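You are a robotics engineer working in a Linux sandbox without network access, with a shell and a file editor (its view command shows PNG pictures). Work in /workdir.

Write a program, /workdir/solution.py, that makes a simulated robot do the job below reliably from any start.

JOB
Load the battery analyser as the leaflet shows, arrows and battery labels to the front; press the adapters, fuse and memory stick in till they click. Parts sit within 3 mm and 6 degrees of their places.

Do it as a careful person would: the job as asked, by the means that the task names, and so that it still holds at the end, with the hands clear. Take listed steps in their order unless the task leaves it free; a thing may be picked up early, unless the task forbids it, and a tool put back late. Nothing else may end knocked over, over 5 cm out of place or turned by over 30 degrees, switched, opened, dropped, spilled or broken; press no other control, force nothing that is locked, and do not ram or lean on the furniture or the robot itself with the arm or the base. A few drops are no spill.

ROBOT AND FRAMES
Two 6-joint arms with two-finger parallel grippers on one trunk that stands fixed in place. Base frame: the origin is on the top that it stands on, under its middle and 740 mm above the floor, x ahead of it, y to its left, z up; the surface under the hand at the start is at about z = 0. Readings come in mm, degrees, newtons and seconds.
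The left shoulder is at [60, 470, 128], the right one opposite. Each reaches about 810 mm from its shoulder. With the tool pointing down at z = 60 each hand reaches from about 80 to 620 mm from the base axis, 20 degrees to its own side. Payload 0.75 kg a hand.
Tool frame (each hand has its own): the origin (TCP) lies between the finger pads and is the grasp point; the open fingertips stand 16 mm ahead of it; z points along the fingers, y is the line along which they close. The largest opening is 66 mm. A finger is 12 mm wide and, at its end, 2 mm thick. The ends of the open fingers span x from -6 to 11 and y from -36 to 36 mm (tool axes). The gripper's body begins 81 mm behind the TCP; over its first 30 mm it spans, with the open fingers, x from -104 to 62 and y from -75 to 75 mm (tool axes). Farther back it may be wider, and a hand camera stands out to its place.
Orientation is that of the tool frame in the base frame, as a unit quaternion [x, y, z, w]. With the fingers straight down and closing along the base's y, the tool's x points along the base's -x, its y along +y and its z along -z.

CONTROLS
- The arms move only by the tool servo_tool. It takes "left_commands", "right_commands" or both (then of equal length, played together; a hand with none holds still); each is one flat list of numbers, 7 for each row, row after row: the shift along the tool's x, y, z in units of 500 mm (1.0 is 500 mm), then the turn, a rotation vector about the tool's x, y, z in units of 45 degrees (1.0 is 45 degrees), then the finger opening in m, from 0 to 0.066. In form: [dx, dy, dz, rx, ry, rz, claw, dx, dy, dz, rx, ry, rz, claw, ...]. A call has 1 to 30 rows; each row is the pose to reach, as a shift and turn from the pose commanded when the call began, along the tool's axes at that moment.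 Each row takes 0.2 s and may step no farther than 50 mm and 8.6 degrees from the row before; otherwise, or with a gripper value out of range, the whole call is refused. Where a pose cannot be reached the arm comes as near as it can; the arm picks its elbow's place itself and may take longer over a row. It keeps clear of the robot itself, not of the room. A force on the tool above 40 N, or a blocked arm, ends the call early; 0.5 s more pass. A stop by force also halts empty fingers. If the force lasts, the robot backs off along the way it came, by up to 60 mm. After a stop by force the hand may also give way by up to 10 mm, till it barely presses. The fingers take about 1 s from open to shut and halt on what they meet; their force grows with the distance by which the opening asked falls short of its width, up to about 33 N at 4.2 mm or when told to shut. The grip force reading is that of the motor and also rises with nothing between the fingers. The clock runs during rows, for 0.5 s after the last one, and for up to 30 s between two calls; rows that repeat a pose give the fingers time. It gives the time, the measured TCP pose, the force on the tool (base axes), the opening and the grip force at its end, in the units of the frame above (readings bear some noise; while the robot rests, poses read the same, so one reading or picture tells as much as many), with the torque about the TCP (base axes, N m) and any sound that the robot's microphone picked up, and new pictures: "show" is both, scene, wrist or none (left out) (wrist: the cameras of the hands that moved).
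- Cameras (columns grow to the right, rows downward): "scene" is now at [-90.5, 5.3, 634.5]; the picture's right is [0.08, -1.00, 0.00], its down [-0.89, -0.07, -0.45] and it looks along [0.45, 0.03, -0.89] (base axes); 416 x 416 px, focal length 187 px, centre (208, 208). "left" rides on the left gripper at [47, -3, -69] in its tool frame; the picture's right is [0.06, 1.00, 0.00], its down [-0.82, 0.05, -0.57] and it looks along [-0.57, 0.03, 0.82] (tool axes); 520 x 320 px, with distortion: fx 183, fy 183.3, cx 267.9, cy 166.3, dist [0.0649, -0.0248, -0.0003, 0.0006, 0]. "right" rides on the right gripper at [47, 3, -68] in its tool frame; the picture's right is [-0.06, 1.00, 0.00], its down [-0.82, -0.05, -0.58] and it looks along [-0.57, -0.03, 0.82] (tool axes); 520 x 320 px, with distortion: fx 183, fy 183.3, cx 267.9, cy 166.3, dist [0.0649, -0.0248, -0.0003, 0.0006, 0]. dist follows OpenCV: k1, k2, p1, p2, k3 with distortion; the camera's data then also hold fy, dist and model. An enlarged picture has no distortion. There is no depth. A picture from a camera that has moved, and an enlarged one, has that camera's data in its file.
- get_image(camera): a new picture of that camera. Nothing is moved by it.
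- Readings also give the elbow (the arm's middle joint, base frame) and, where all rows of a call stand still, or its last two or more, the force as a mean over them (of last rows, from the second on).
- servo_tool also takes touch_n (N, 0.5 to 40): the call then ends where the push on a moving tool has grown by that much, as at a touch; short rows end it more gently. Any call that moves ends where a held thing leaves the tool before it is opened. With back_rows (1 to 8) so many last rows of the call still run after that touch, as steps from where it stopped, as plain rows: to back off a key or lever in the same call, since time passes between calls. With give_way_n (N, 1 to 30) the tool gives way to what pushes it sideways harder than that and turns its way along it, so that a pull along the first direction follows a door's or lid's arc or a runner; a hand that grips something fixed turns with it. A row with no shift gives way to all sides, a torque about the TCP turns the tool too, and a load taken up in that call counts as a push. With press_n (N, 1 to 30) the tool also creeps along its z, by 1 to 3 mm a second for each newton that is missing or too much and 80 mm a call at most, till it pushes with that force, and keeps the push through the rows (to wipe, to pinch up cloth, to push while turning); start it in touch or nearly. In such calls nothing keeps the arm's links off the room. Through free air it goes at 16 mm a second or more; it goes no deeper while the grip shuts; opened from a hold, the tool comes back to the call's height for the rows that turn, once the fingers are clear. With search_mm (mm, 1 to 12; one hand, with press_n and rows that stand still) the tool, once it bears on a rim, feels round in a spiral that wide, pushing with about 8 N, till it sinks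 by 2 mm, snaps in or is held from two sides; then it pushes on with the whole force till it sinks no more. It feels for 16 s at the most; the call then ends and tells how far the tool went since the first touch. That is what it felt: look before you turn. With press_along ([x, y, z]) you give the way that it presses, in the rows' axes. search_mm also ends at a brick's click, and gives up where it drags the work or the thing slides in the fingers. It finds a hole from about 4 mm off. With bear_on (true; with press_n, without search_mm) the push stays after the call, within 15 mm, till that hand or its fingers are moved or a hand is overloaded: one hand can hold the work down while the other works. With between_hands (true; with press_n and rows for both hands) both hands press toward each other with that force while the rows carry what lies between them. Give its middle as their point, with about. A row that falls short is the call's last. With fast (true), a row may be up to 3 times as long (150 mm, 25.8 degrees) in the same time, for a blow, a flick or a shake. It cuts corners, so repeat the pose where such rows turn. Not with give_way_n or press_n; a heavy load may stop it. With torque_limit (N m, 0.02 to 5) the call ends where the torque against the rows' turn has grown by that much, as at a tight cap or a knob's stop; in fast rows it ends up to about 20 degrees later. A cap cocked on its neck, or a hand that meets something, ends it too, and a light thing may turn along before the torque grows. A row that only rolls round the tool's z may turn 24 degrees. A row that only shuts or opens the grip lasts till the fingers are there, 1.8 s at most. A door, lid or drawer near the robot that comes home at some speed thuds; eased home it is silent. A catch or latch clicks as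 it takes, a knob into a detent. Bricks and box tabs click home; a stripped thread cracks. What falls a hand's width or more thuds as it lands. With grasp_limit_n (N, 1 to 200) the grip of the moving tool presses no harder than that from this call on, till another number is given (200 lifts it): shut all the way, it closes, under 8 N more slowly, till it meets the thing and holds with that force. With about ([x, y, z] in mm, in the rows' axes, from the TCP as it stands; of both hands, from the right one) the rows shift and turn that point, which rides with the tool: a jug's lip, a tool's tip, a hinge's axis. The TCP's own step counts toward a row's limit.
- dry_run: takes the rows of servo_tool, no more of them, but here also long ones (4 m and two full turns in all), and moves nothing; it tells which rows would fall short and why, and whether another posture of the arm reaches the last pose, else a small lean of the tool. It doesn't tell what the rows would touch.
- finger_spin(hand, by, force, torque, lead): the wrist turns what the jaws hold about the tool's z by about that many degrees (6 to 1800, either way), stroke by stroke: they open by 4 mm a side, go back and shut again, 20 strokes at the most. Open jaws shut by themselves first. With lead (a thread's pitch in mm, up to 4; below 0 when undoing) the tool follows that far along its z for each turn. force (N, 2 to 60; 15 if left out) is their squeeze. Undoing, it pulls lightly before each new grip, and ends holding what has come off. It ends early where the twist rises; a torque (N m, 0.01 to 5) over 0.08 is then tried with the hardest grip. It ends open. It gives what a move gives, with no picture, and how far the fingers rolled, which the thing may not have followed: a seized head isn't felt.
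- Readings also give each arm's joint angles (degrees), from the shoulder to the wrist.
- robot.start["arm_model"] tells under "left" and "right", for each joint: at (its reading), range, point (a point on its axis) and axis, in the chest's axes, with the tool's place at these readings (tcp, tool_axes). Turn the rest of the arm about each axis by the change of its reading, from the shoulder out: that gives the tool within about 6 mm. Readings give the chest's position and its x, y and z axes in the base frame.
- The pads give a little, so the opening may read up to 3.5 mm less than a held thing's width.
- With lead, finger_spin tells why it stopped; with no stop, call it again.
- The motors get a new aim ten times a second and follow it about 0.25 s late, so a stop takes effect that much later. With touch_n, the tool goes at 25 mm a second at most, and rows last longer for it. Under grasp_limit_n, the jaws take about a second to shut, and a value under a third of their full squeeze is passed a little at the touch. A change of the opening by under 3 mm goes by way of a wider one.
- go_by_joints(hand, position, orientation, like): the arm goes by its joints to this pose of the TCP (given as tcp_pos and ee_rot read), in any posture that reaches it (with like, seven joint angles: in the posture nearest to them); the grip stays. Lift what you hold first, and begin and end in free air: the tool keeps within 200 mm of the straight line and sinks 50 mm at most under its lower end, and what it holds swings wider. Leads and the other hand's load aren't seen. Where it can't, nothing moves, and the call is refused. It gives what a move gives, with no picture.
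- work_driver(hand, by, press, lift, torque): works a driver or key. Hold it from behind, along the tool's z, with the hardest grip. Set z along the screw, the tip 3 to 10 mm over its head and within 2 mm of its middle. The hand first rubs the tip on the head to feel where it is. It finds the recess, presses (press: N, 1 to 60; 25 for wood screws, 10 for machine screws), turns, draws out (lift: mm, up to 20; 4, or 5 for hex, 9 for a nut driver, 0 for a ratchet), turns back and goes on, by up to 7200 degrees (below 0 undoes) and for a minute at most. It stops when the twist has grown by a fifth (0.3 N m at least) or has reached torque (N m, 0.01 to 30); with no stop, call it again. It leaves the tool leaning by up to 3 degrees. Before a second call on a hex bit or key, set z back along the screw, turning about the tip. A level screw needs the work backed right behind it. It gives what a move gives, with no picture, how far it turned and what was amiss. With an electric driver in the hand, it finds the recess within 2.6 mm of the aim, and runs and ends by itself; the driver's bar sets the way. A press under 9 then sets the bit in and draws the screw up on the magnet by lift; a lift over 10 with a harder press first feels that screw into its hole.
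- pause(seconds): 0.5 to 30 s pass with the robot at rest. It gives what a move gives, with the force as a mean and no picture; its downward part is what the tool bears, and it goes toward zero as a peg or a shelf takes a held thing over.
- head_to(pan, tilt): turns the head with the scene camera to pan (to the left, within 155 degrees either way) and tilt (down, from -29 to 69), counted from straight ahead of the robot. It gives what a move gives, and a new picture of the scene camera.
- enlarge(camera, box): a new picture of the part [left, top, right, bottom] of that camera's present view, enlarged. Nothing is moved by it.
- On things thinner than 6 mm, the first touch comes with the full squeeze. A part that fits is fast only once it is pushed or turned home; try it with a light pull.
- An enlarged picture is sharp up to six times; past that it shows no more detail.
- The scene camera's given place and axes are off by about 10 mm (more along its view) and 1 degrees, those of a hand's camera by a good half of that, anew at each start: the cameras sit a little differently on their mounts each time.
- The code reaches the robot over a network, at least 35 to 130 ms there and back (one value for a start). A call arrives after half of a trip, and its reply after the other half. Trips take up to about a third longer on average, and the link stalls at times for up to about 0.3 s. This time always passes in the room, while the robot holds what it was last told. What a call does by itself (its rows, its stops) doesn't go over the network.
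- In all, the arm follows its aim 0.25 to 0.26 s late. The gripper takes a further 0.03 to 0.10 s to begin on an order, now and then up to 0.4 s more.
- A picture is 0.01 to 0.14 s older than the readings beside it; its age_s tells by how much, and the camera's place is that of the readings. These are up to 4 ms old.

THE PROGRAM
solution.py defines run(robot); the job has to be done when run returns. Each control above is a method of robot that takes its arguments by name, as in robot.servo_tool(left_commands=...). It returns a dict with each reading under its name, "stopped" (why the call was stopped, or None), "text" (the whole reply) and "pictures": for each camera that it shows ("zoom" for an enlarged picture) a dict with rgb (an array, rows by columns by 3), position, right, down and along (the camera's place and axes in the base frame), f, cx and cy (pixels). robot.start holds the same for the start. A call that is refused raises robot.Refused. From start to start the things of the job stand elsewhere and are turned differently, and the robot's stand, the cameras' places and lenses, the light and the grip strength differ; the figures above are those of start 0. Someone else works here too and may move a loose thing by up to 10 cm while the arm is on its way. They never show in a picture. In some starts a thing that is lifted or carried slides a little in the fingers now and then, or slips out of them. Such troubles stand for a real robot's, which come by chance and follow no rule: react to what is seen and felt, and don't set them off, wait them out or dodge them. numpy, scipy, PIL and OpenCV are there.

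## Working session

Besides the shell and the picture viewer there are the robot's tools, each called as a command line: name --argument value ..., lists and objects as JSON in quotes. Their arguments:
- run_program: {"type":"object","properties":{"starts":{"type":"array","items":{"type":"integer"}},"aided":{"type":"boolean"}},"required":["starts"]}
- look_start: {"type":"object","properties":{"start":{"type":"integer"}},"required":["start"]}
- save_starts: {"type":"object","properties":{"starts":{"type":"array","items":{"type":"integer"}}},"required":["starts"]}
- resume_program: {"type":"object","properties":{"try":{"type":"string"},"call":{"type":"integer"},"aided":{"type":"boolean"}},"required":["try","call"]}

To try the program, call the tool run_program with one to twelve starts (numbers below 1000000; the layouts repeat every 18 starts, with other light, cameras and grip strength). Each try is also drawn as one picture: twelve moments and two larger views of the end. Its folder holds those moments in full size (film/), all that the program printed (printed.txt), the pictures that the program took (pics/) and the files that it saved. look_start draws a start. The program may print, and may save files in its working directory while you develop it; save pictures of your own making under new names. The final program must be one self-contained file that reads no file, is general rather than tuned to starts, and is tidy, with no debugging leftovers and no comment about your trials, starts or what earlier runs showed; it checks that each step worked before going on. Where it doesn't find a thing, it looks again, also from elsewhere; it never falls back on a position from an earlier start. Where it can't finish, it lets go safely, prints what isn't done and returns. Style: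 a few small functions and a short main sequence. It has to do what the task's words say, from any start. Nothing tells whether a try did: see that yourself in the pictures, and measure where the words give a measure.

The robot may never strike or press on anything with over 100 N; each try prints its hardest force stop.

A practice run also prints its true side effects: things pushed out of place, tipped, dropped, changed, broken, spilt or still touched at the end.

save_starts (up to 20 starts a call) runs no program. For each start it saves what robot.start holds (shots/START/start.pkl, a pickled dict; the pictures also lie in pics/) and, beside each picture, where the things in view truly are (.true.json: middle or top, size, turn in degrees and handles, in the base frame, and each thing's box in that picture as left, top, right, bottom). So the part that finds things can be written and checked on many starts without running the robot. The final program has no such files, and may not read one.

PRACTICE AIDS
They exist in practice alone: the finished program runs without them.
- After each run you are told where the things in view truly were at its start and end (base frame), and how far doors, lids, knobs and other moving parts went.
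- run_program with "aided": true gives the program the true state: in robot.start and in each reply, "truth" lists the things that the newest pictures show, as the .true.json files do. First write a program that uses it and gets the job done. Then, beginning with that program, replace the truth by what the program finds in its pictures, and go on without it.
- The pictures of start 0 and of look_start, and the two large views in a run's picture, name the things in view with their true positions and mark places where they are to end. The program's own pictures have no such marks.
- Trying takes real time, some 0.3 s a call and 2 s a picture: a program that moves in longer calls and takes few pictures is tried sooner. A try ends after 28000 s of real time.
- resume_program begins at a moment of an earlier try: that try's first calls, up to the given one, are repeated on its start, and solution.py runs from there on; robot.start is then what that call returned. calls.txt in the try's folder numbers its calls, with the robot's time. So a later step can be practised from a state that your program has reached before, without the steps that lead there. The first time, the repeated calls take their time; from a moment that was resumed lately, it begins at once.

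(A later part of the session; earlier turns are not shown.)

run_program --starts '[3010,4122,5237,6341,7450,8563,9677,10784,11895,12920,13958,14967]'

```text
start 3010: the program ran to its end; ended at 675 s after 634 calls; force stops 0; side effects: none; picture: runs/041_start3010/film.png
truly, at the start (base frame, mm): white battery middle [217.0, -234.0, 36.0], turned -90.0 degrees; black battery middle [142.0, -319.0, 41.0], turned -90.0 degrees; green battery middle [217.0, -319.0, 35.0], turned -90.0 degrees; orange battery middle [142.0, -234.0, 39.0], turned -90.0 degrees; blue adapter middle [351.0, 323.0, 20.0], turned -66.0 degrees; red adapter middle [207.0, 387.0, 19.0], turned -8.0 degrees; yellow adapter middle [151.0, 264.0, 22.0], turned -46.0 degrees; grey adapter middle [88.0, 162.0, 20.0], turned 65.0 degrees; memory stick middle [292.0, -234.0, 34.0], turned -90.0 degrees; blade fuse middle [80.0, -256.0, 5.0], turned 79.0 degrees; analyser leaflet middle [469.0, -33.0, 133.0], turned -88.0 degrees; battery analyser middle [217.0, 1.0, 40.0], turned -90.0 degrees; analyser board middle [217.0, 1.0, 12.0], turned -90.0 degrees
truly, at the end (base frame, mm): white battery middle [195.0, 114.0, 100.0], turned -90.0 degrees; black battery middle [195.0, 38.0, 105.0], turned -90.0 degrees; green battery middle [195.0, -36.0, 99.0], turned -90.0 degrees; orange battery middle [195.0, -111.0, 102.0], turned -90.0 degrees; blue adapter middle [195.0, 114.0, 74.0], turned -90.0 degrees; red adapter middle [195.0, 38.0, 74.0], turned -90.0 degrees; yellow adapter middle [195.0, -36.0, 74.0], turned -90.0 degrees; grey adapter middle [195.0, -111.0, 74.0], turned -90.0 degrees; memory stick middle [265.0, -134.0, 86.0], turned -90.0 degrees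; blade fuse middle [265.0, -84.0, 74.0], turned 89.0 degrees
the analyser is loaded

start 4122: the program ran to its end; ended at 790 s after 861 calls; force stops 0; side effects: none; picture: runs/041_start4122/film.png
truly, at the start (base frame, mm): white battery middle [317.0, -234.0, 36.0], turned -90.0 degrees; black battery middle [242.0, -319.0, 41.0], turned -90.0 degrees; green battery middle [317.0, -319.0, 35.0], turned -90.0 degrees; orange battery middle [242.0, -234.0, 39.0], turned -90.0 degrees; blue adapter middle [86.0, 76.0, 14.0], turned 77.0 degrees; red adapter middle [247.0, 254.0, 22.0], turned -40.0 degrees; yellow adapter middle [194.0, 357.0, 22.0], turned -142.0 degrees; grey adapter middle [310.0, 425.0, 14.0], turned -169.0 degrees; memory stick middle [392.0, -234.0, 34.0], turned -90.0 degrees; blade fuse middle [464.0, -331.0, 5.0], turned -92.0 degrees; battery analyser middle [317.0, 1.0, 40.0], turned -90.0 degrees; analyser board middle [317.0, 1.0, 12.0], turned -90.0 degrees; analyser leaflet middle [556.0, 27.0, 133.0], turned -92.0 degrees
truly, at the end (base frame, mm): white battery middle [296.0, 114.0, 100.0], turned -90.0 degrees; black battery middle [295.0, 39.0, 105.0], turned -90.0 degrees; green battery middle [295.0, -36.0, 99.0], turned -90.0 degrees; orange battery middle [295.0, -111.0, 102.0], turned -90.0 degrees; blue adapter middle [295.0, 113.0, 74.0], turned -90.0 degrees; red adapter middle [295.0, 38.0, 74.0], turned -90.0 degrees; yellow adapter middle [295.0, -37.0, 74.0], turned -90.0 degrees; grey adapter middle [295.0, -112.0, 74.0], turned -90.0 degrees; memory stick middle [365.0, -134.0, 86.0], turned -89.0 degrees; blade fuse middle [365.0, -84.0, 74.0], turned -91.0 degrees
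the analyser is loaded

start 5237: the program ran to its end; ended at 649 s after 555 calls; force stops 0; side effects: none; picture: runs/041_start5237/film.png
truly, at the start (base frame, mm): white battery middle [217.0, -234.0, 36.0], turned -90.0 degrees; black battery middle [142.0, -319.0, 41.0], turned -90.0 degrees; green battery middle [217.0, -319.0, 35.0], turned -90.0 degrees; orange battery middle [142.0, -234.0, 39.0], turned -90.0 degrees; blue adapter middle [290.0, 211.0, 22.0], turned 103.0 degrees; red adapter middle [194.0, 293.0, 22.0], turned 71.0 degrees; yellow adapter middle [70.0, 153.0, 18.0], turned 155.0 degrees; grey adapter middle [325.0, 381.0, 20.0], turned -148.0 degrees; memory stick middle [292.0, -234.0, 34.0], turned -90.0 degrees; blade fuse middle [370.0, -306.0, 15.0], turned -174.0 degrees; battery analyser middle [217.0, 1.0, 40.0], turned -90.0 degrees; analyser leaflet middle [464.0, -27.0, 133.0], turned -94.0 degrees; analyser board middle [217.0, 1.0, 12.0], turned -90.0 degrees
truly, at the end (base frame, mm): white battery middle [195.0, 114.0, 100.0], turned -90.0 degrees; black battery middle [195.0, 38.0, 105.0], turned -90.0 degrees; green battery middle [195.0, -36.0, 98.0], turned -90.0 degrees; orange battery middle [196.0, -111.0, 103.0], turned -90.0 degrees; blue adapter middle [195.0, 113.0, 74.0], turned -90.0 degrees; red adapter middle [195.0, 38.0, 74.0], turned -90.0 degrees; yellow adapter middle [195.0, -37.0, 74.0], turned -90.0 degrees; grey adapter middle [195.0, -112.0, 74.0], turned -90.0 degrees; memory stick middle [265.0, -134.0, 86.0], turned -90.0 degrees; blade fuse middle [265.0, -84.0, 74.0], turned -90.0 degrees
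the analyser is loaded

start 6341: the program ran to its end; ended at 551 s after 430 calls; force stops 0; side effects: none; picture: runs/041_start6341/film.png
truly, at the start (base frame, mm): white battery middle [317.0, -234.0, 36.0], turned -90.0 degrees; black battery middle [242.0, -319.0, 41.0], turned -90.0 degrees; green battery middle [317.0, -319.0, 35.0], turned -90.0 degrees; orange battery middle [242.0, -234.0, 39.0], turned -90.0 degrees; blue adapter middle [377.0, 391.0, 19.0], turned 132.0 degrees; red adapter middle [208.0, 130.0, 22.0], turned -93.0 degrees; yellow adapter middle [262.0, 325.0, 22.0], turned -139.0 degrees; grey adapter middle [289.0, 412.0, 14.0], turned 45.0 degrees; memory stick middle [392.0, -234.0, 34.0], turned -90.0 degrees; blade fuse middle [282.0, -445.0, 14.0], turned 124.0 degrees; battery analyser middle [317.0, 1.0, 40.0], turned -90.0 degrees; analyser board middle [317.0, 1.0, 12.0], turned -90.0 degrees; analyser leaflet middle [573.0, 25.0, 133.0], turned -91.0 degrees
truly, at the end (base frame, mm): white battery middle [296.0, 114.0, 100.0], turned -90.0 degrees; black battery middle [296.0, 39.0, 105.0], turned -90.0 degrees; green battery middle [295.0, -36.0, 98.0], turned -90.0 degrees; orange battery middle [296.0, -111.0, 103.0], turned -90.0 degrees; blue adapter middle [296.0, 114.0, 74.0], turned -90.0 degrees; red adapter middle [296.0, 39.0, 74.0], turned -90.0 degrees; yellow adapter middle [296.0, -36.0, 74.0], turned -90.0 degrees; grey adapter middle [296.0, -111.0, 74.0], turned -90.0 degrees; memory stick middle [366.0, -133.0, 86.0], turned -90.0 degrees; blade fuse middle [366.0, -84.0, 74.0], turned 90.0 degrees
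the analyser is loaded

start 7450: the program ran to its end; ended at 555 s after 484 calls; force stops 0; side effects: none; picture: runs/041_start7450/film.png
truly, at the start (base frame, mm): white battery middle [217.0, -234.0, 36.0], turned -90.0 degrees; black battery middle [142.0, -319.0, 41.0], turned -90.0 degrees; green battery middle [217.0, -319.0, 35.0], turned -90.0 degrees; orange battery middle [142.0, -234.0, 39.0], turned -90.0 degrees; blue adapter middle [102.0, 211.0, 22.0], turned -171.0 degrees; red adapter middle [227.0, 416.0, 14.0], turned -119.0 degrees; yellow adapter middle [219.0, 258.0, 22.0], turned -99.0 degrees; grey adapter middle [350.0, 303.0, 20.0], turned 29.0 degrees; memory stick middle [292.0, -234.0, 34.0], turned -90.0 degrees; blade fuse middle [-30.0, -181.0, 14.0], turned -83.0 degrees; analyser leaflet middle [465.0, 5.0, 133.0], turned -90.0 degrees; battery analyser middle [217.0, 1.0, 40.0], turned -90.0 degrees; analyser board middle [217.0, 1.0, 12.0], turned -90.0 degrees
truly, at the end (base frame, mm): white battery middle [195.0, 113.0, 100.0], turned -90.0 degrees; black battery middle [195.0, 38.0, 105.0], turned -90.0 degrees; green battery middle [195.0, -37.0, 98.0], turned -90.0 degrees; orange battery middle [195.0, -112.0, 102.0], turned -89.0 degrees; blue adapter middle [195.0, 113.0, 74.0], turned -89.0 degrees; red adapter middle [195.0, 38.0, 74.0], turned -90.0 degrees; yellow adapter middle [195.0, -37.0, 74.0], turned -90.0 degrees; grey adapter middle [195.0, -112.0, 74.0], turned -90.0 degrees; memory stick middle [265.0, -134.0, 86.0], turned -90.0 degrees; blade fuse middle [265.0, -85.0, 74.0], turned 90.0 degrees
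the analyser is loaded

start 8563: the program ran to its end; ended at 595 s after 465 calls; force stops 0; side effects: none; picture: runs/041_start8563/film.png
truly, at the start (base frame, mm): white battery middle [367.0, -184.0, 36.0], turned -90.0 degrees; black battery middle [292.0, -269.0, 41.0], turned -90.0 degrees; green battery middle [367.0, -269.0, 35.0], turned -90.0 degrees; orange battery middle [292.0, -184.0, 39.0], turned -90.0 degrees; blue adapter middle [239.0, 210.0, 20.0], turned 2.0 degrees; red adapter middle [228.0, 359.0, 19.0], turned -64.0 degrees; yellow adapter middle [362.0, 276.0, 22.0], turned -66.0 degrees; grey adapter middle [454.0, 313.0, 22.0], turned -152.0 degrees; memory stick middle [442.0, -184.0, 34.0], turned -90.0 degrees; blade fuse middle [484.0, -16.0, 22.0], turned -54.0 degrees; battery analyser middle [367.0, 51.0, 40.0], turned -90.0 degrees; analyser board middle [367.0, 51.0, 12.0], turned -90.0 degrees; analyser leaflet middle [613.0, 76.0, 133.0], turned -91.0 degrees
truly, at the end (base frame, mm): white battery middle [345.0, 163.0, 100.0], turned -90.0 degrees; black battery middle [345.0, 88.0, 105.0], turned -90.0 degrees; green battery middle [346.0, 14.0, 98.0], turned -90.0 degrees; orange battery middle [345.0, -61.0, 102.0], turned -90.0 degrees; blue adapter middle [345.0, 163.0, 74.0], turned -90.0 degrees; red adapter middle [345.0, 88.0, 74.0], turned -90.0 degrees; yellow adapter middle [345.0, 13.0, 74.0], turned -90.0 degrees; grey adapter middle [345.0, -62.0, 74.0], turned -90.0 degrees; memory stick middle [415.0, -84.0, 86.0], turned -90.0 degrees; blade fuse middle [415.0, -34.0, 74.0], turned -90.0 degrees; battery analyser middle [367.0, 51.0, 40.0], turned -90.0 degrees
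red adapter: it is not where it was seen
the analyser is loaded

start 9677: the program ran to its end; ended at 568 s after 458 calls; force stops 0; side effects: none; picture: runs/041_start9677/film.png
truly, at the start (base frame, mm): white battery middle [267.0, -184.0, 36.0], turned -90.0 degrees; black battery middle [192.0, -269.0, 41.0], turned -90.0 degrees; green battery middle [267.0, -269.0, 35.0], turned -90.0 degrees; orange battery middle [192.0, -184.0, 39.0], turned -90.0 degrees; blue adapter middle [142.0, 208.0, 21.0], turned -36.0 degrees; red adapter middle [379.0, 413.0, 22.0], turned 7.0 degrees; yellow adapter middle [392.0, 337.0, 21.0], turned -140.0 degrees; grey adapter middle [210.0, 379.0, 22.0], turned 151.0 degrees; memory stick middle [342.0, -184.0, 34.0], turned -90.0 degrees; blade fuse middle [312.0, -377.0, 14.0], turned -59.0 degrees; battery analyser middle [267.0, 51.0, 40.0], turned -90.0 degrees; analyser leaflet middle [507.0, 35.0, 133.0], turned -91.0 degrees; analyser board middle [267.0, 51.0, 12.0], turned -90.0 degrees
truly, at the end (base frame, mm): white battery middle [245.0, 164.0, 100.0], turned -90.0 degrees; black battery middle [246.0, 89.0, 105.0], turned -90.0 degrees; green battery middle [246.0, 14.0, 99.0], turned -90.0 degrees; orange battery middle [246.0, -61.0, 102.0], turned -90.0 degrees; blue adapter middle [245.0, 164.0, 74.0], turned -90.0 degrees; red adapter middle [245.0, 89.0, 74.0], turned -90.0 degrees; yellow adapter middle [245.0, 14.0, 74.0], turned -90.0 degrees; grey adapter middle [245.0, -61.0, 74.0], turned -90.0 degrees; memory stick middle [316.0, -83.0, 86.0], turned -90.0 degrees; blade fuse middle [316.0, -34.0, 74.0], turned -90.0 degrees; battery analyser middle [267.0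, 51.0, 40.0], turned -90.0 degrees
the analyser is loaded

start 10784: the program ran to its end; ended at 539 s after 475 calls; force stops 0; side effects: none; picture: runs/041_start10784/film.png
truly, at the start (base frame, mm): white battery middle [367.0, -184.0, 36.0], turned -90.0 degrees; black battery middle [292.0, -269.0, 41.0], turned -90.0 degrees; green battery middle [367.0, -269.0, 35.0], turned -90.0 degrees; orange battery middle [292.0, -184.0, 39.0], turned -90.0 degrees; blue adapter middle [196.0, 458.0, 14.0], turned 136.0 degrees; red adapter middle [362.0, 340.0, 22.0], turned 120.0 degrees; yellow adapter middle [422.0, 490.0, 14.0], turned -173.0 degrees; grey adapter middle [220.0, 218.0, 18.0], turned -147.0 degrees; memory stick middle [442.0, -184.0, 34.0], turned -90.0 degrees; blade fuse middle [160.0, -18.0, 14.0], turned 135.0 degrees; battery analyser middle [367.0, 51.0, 40.0], turned -90.0 degrees; analyser board middle [367.0, 51.0, 12.0], turned -90.0 degrees; analyser leaflet middle [612.0, 33.0, 133.0], turned -89.0 degrees
truly, at the end (base frame, mm): white battery middle [345.0, 164.0, 100.0], turned -89.0 degrees; black battery middle [345.0, 89.0, 105.0], turned -90.0 degrees; green battery middle [346.0, 14.0, 98.0], turned -90.0 degrees; orange battery middle [346.0, -61.0, 102.0], turned -90.0 degrees; blue adapter middle [346.0, 164.0, 74.0], turned -90.0 degrees; red adapter middle [346.0, 89.0, 74.0], turned -90.0 degrees; yellow adapter middle [346.0, 14.0, 74.0], turned -90.0 degrees; grey adapter middle [346.0, -61.0, 74.0], turned -90.0 degrees; memory stick middle [416.0, -84.0, 86.0], turned -90.0 degrees; blade fuse middle [416.0, -34.0, 74.0], turned 90.0 degrees; battery analyser middle [368.0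, 51.0, 40.0], turned -90.0 degrees
the analyser is loaded

start 11895: the program ran to its end; ended at 649 s after 549 calls; force stops 0; side effects: none; picture: runs/041_start11895/film.png
truly, at the start (base frame, mm): white battery middle [217.0, -234.0, 36.0], turned -90.0 degrees; black battery middle [142.0, -319.0, 41.0], turned -90.0 degrees; green battery middle [217.0, -319.0, 35.0], turned -90.0 degrees; orange battery middle [142.0, -234.0, 39.0], turned -90.0 degrees; blue adapter middle [113.0, 321.0, 22.0], turned 5.0 degrees; red adapter middle [221.0, 424.0, 14.0], turned 126.0 degrees; yellow adapter middle [358.0, 320.0, 18.0], turned -78.0 degrees; grey adapter middle [81.0, 173.0, 19.0], turned 171.0 degrees; memory stick middle [292.0, -234.0, 34.0], turned -90.0 degrees; blade fuse middle [331.0, -315.0, 22.0], turned -64.0 degrees; battery analyser middle [217.0, 1.0, 40.0], turned -90.0 degrees; analyser leaflet middle [476.0, 22.0, 133.0], turned -92.0 degrees; analyser board middle [217.0, 1.0, 12.0], turned -90.0 degrees
truly, at the end (base frame, mm): white battery middle [195.0, 113.0, 100.0], turned -90.0 degrees; black battery middle [195.0, 38.0, 105.0], turned -90.0 degrees; green battery middle [195.0, -37.0, 98.0], turned -90.0 degrees; orange battery middle [195.0, -111.0, 102.0], turned -90.0 degrees; blue adapter middle [195.0, 113.0, 74.0], turned -90.0 degrees; red adapter middle [195.0, 38.0, 74.0], turned -90.0 degrees; yellow adapter middle [195.0, -37.0, 74.0], turned -90.0 degrees; grey adapter middle [195.0, -112.0, 74.0], turned -90.0 degrees; memory stick middle [265.0, -135.0, 86.0], turned -90.0 degrees
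grey adapter: the left arm was stopped: stopped in row 7 (left hand): the held thing left the tool; the commanded pose is now the measured one
the analyser is loaded

start 12920: the program ran to its end; ended at 747 s after 764 calls; force stops 0; side effects: none; picture: runs/041_start12920/film.png
truly, at the start (base frame, mm): white battery middle [367.0, -184.0, 36.0], turned -90.0 degrees; black battery middle [292.0, -269.0, 41.0], turned -90.0 degrees; green battery middle [367.0, -269.0, 35.0], turned -90.0 degrees; orange battery middle [292.0, -184.0, 39.0], turned -90.0 degrees; blue adapter middle [276.0, 448.0, 18.0], turned 17.0 degrees; red adapter middle [430.0, 385.0, 22.0], turned -37.0 degrees; yellow adapter middle [93.0, 115.0, 14.0], turned -116.0 degrees; grey adapter middle [465.0, 266.0, 22.0], turned 100.0 degrees; memory stick middle [442.0, -184.0, 34.0], turned -90.0 degrees; blade fuse middle [508.0, -228.0, 5.0], turned -108.0 degrees; battery analyser middle [367.0, 51.0, 40.0], turned -90.0 degrees; analyser board middle [367.0, 51.0, 12.0], turned -90.0 degrees; analyser leaflet middle [610.0, 45.0, 133.0], turned -90.0 degrees
truly, at the end (base frame, mm): white battery middle [345.0, 164.0, 100.0], turned -90.0 degrees; black battery middle [345.0, 89.0, 105.0], turned -90.0 degrees; green battery middle [345.0, 13.0, 98.0], turned -90.0 degrees; orange battery middle [345.0, -62.0, 102.0], turned -90.0 degrees; blue adapter middle [345.0, 163.0, 74.0], turned -90.0 degrees; red adapter middle [345.0, 88.0, 74.0], turned -90.0 degrees; yellow adapter middle [345.0, 13.0, 74.0], turned -90.0 degrees; grey adapter middle [345.0, -62.0, 74.0], turned -90.0 degrees; memory stick middle [415.0, -84.0, 86.0], turned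 -90.0 degrees; blade fuse middle [415.0, -34.0, 74.0], turned -90.0 degrees
the analyser is loaded

start 13958: the program ran to its end; ended at 555 s after 443 calls; force stops 0; side effects: none; picture: runs/041_start13958/film.png
truly, at the start (base frame, mm): white battery middle [317.0, -184.0, 36.0], turned -90.0 degrees; black battery middle [242.0, -269.0, 41.0], turned -90.0 degrees; green battery middle [317.0, -269.0, 35.0], turned -90.0 degrees; orange battery middle [242.0, -184.0, 39.0], turned -90.0 degrees; blue adapter middle [181.0, 203.0, 19.0], turned -85.0 degrees; red adapter middle [313.0, 295.0, 22.0], turned -104.0 degrees; yellow adapter middle [170.0, 278.0, 18.0], turned 158.0 degrees; grey adapter middle [389.0, 415.0, 22.0], turned -136.0 degrees; memory stick middle [392.0, -184.0, 34.0], turned -90.0 degrees; blade fuse middle [425.0, -204.0, 22.0], turned 167.0 degrees; battery analyser middle [317.0, 51.0, 40.0], turned -90.0 degrees; analyser board middle [317.0, 51.0, 12.0], turned -90.0 degrees; analyser leaflet middle [557.0, 51.0, 133.0], turned -90.0 degrees
truly, at the end (base frame, mm): white battery middle [295.0, 164.0, 100.0], turned -89.0 degrees; black battery middle [295.0, 89.0, 105.0], turned -90.0 degrees; green battery middle [296.0, 14.0, 99.0], turned -90.0 degrees; orange battery middle [296.0, -61.0, 103.0], turned -90.0 degrees; blue adapter middle [295.0, 164.0, 74.0], turned -90.0 degrees; red adapter middle [295.0, 89.0, 74.0], turned -90.0 degrees; yellow adapter middle [295.0, 14.0, 74.0], turned -90.0 degrees; grey adapter middle [295.0, -61.0, 74.0], turned -90.0 degrees; memory stick middle [365.0, -84.0, 86.0], turned -90.0 degrees; blade fuse middle [366.0, -34.0, 74.0], turned 90.0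 degrees
the analyser is loaded

start 14967: the program ran to its end; ended at 508 s after 412 calls; force stops 0; side effects: none; picture: runs/041_start14967/film.png
truly, at the start (base frame, mm): white battery middle [317.0, -234.0, 36.0], turned -90.0 degrees; black battery middle [242.0, -319.0, 41.0], turned -90.0 degrees; green battery middle [317.0, -319.0, 35.0], turned -90.0 degrees; orange battery middle [242.0, -234.0, 39.0], turned -90.0 degrees; blue adapter middle [336.0, 339.0, 22.0], turned -11.0 degrees; red adapter middle [383.0, 427.0, 14.0], turned 146.0 degrees; yellow adapter middle [222.0, 233.0, 22.0], turned 99.0 degrees; grey adapter middle [421.0, 327.0, 22.0], turned -71.0 degrees; memory stick middle [392.0, -234.0, 34.0], turned -90.0 degrees; blade fuse middle [264.0, -386.0, 14.0], turned 130.0 degrees; battery analyser middle [317.0, 1.0, 40.0], turned -90.0 degrees; analyser board middle [317.0, 1.0, 12.0], turned -90.0 degrees; analyser leaflet middle [571.0, 27.0, 133.0], turned -91.0 degrees
truly, at the end (base frame, mm): white battery middle [295.0, 114.0, 100.0], turned -90.0 degrees; black battery middle [295.0, 39.0, 105.0], turned -90.0 degrees; green battery middle [295.0, -36.0, 98.0], turned -90.0 degrees; orange battery middle [295.0, -111.0, 102.0], turned -90.0 degrees; blue adapter middle [295.0, 113.0, 74.0], turned -90.0 degrees; red adapter middle [295.0, 38.0, 74.0], turned -90.0 degrees; yellow adapter middle [295.0, -37.0, 74.0], turned -90.0 degrees; grey adapter middle [295.0, -112.0, 74.0], turned -90.0 degrees; memory stick middle [366.0, -134.0, 86.0], turned -90.0 degrees; blade fuse middle [365.0, -84.0, 74.0], turned 90.0 degrees
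the analyser is loaded
```

```bash
cd /workdir; python3 dev/endviews.py 041; cmp solution.py dev/final_a.txt && cmp solution.py runs/041_start14967/solution.py && echo "final file in place"; cat runs/038_*/printed.txt runs/039_*/printed.txt runs/041_*/printed.txt | sed 's/^[a-z]* //' | cut -c1-70 | sort | uniq -c; grep -L -v "is loaded" runs/03[89]_*/printed.txt runs/041_*/printed.txt | wc -l; grep -l "not where" runs/03[89]_*/printed.txt runs/041_*/printed.txt
```

```text
final file in place
      7 adapter: it is not where it was seen
      1 adapter: the left arm falls short
      1 adapter: the left arm was stopped: stopped in row 7 (left hand): the h
      1 adapter: the right arm falls short
     36 analyser is loaded
      3 battery: it does not go in
28
runs/038_start205/printed.txt
runs/039_start212/printed.txt
runs/039_start215/printed.txt
runs/039_start217/printed.txt
runs/039_start235/printed.txt
runs/041_start8563/printed.txt
```

View /workdir/view/ends.png

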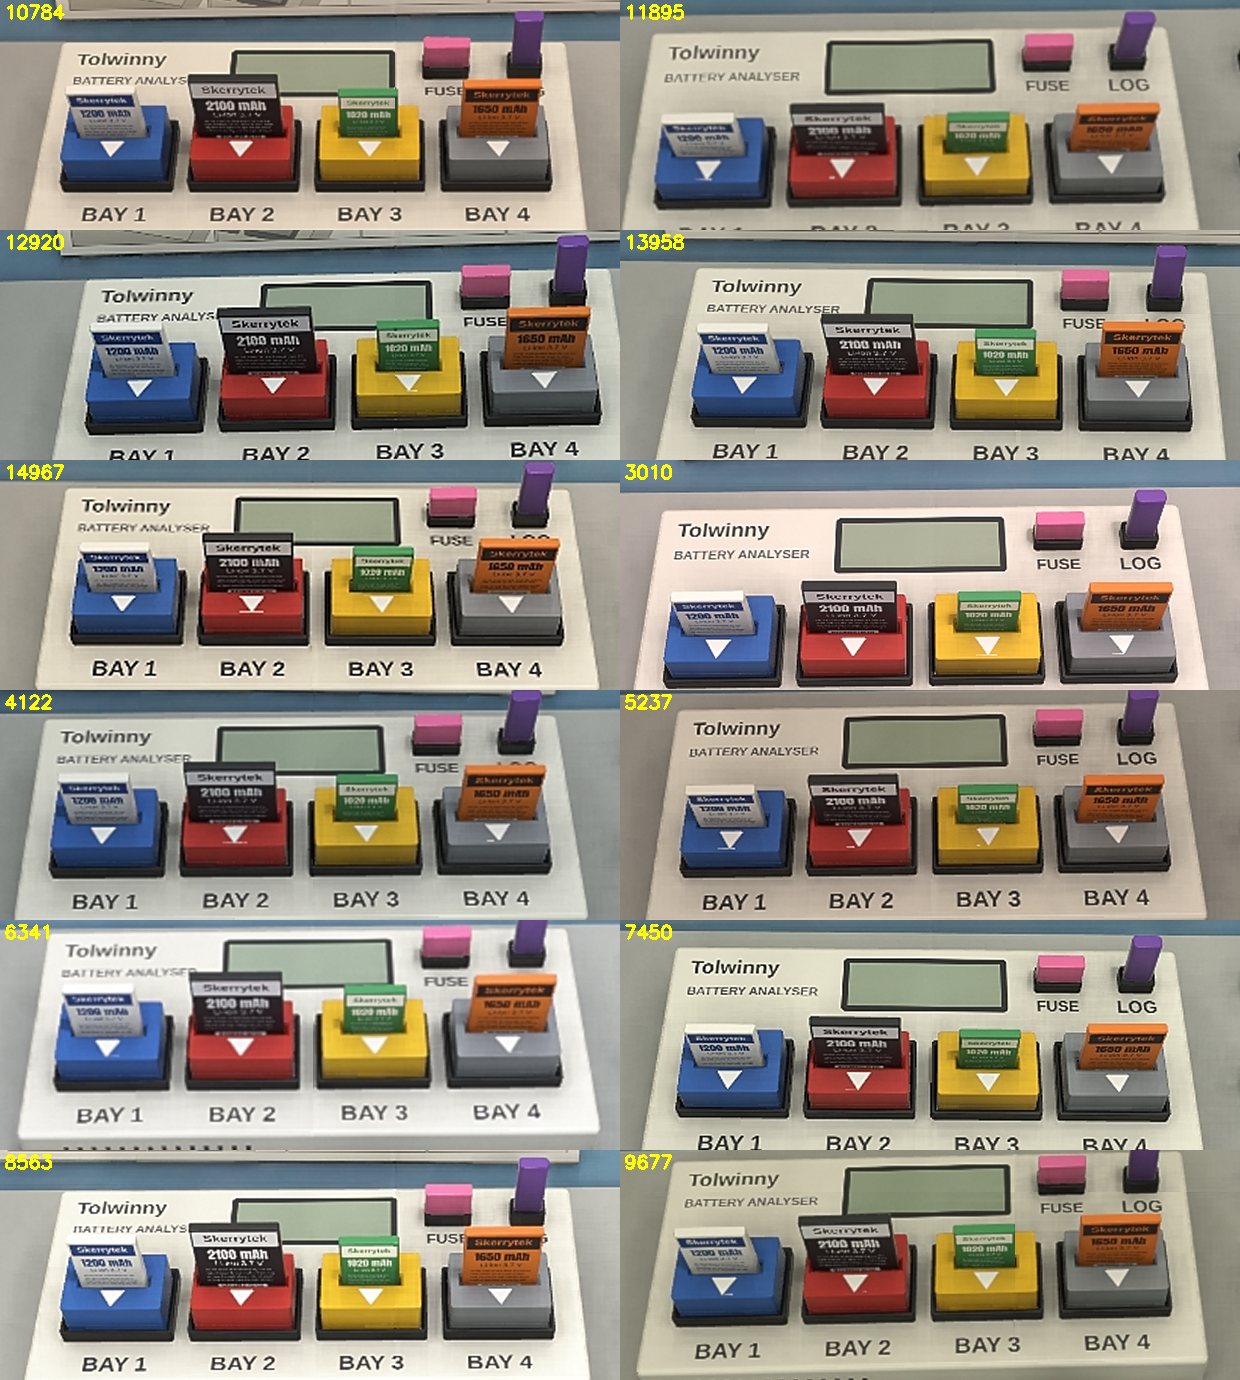

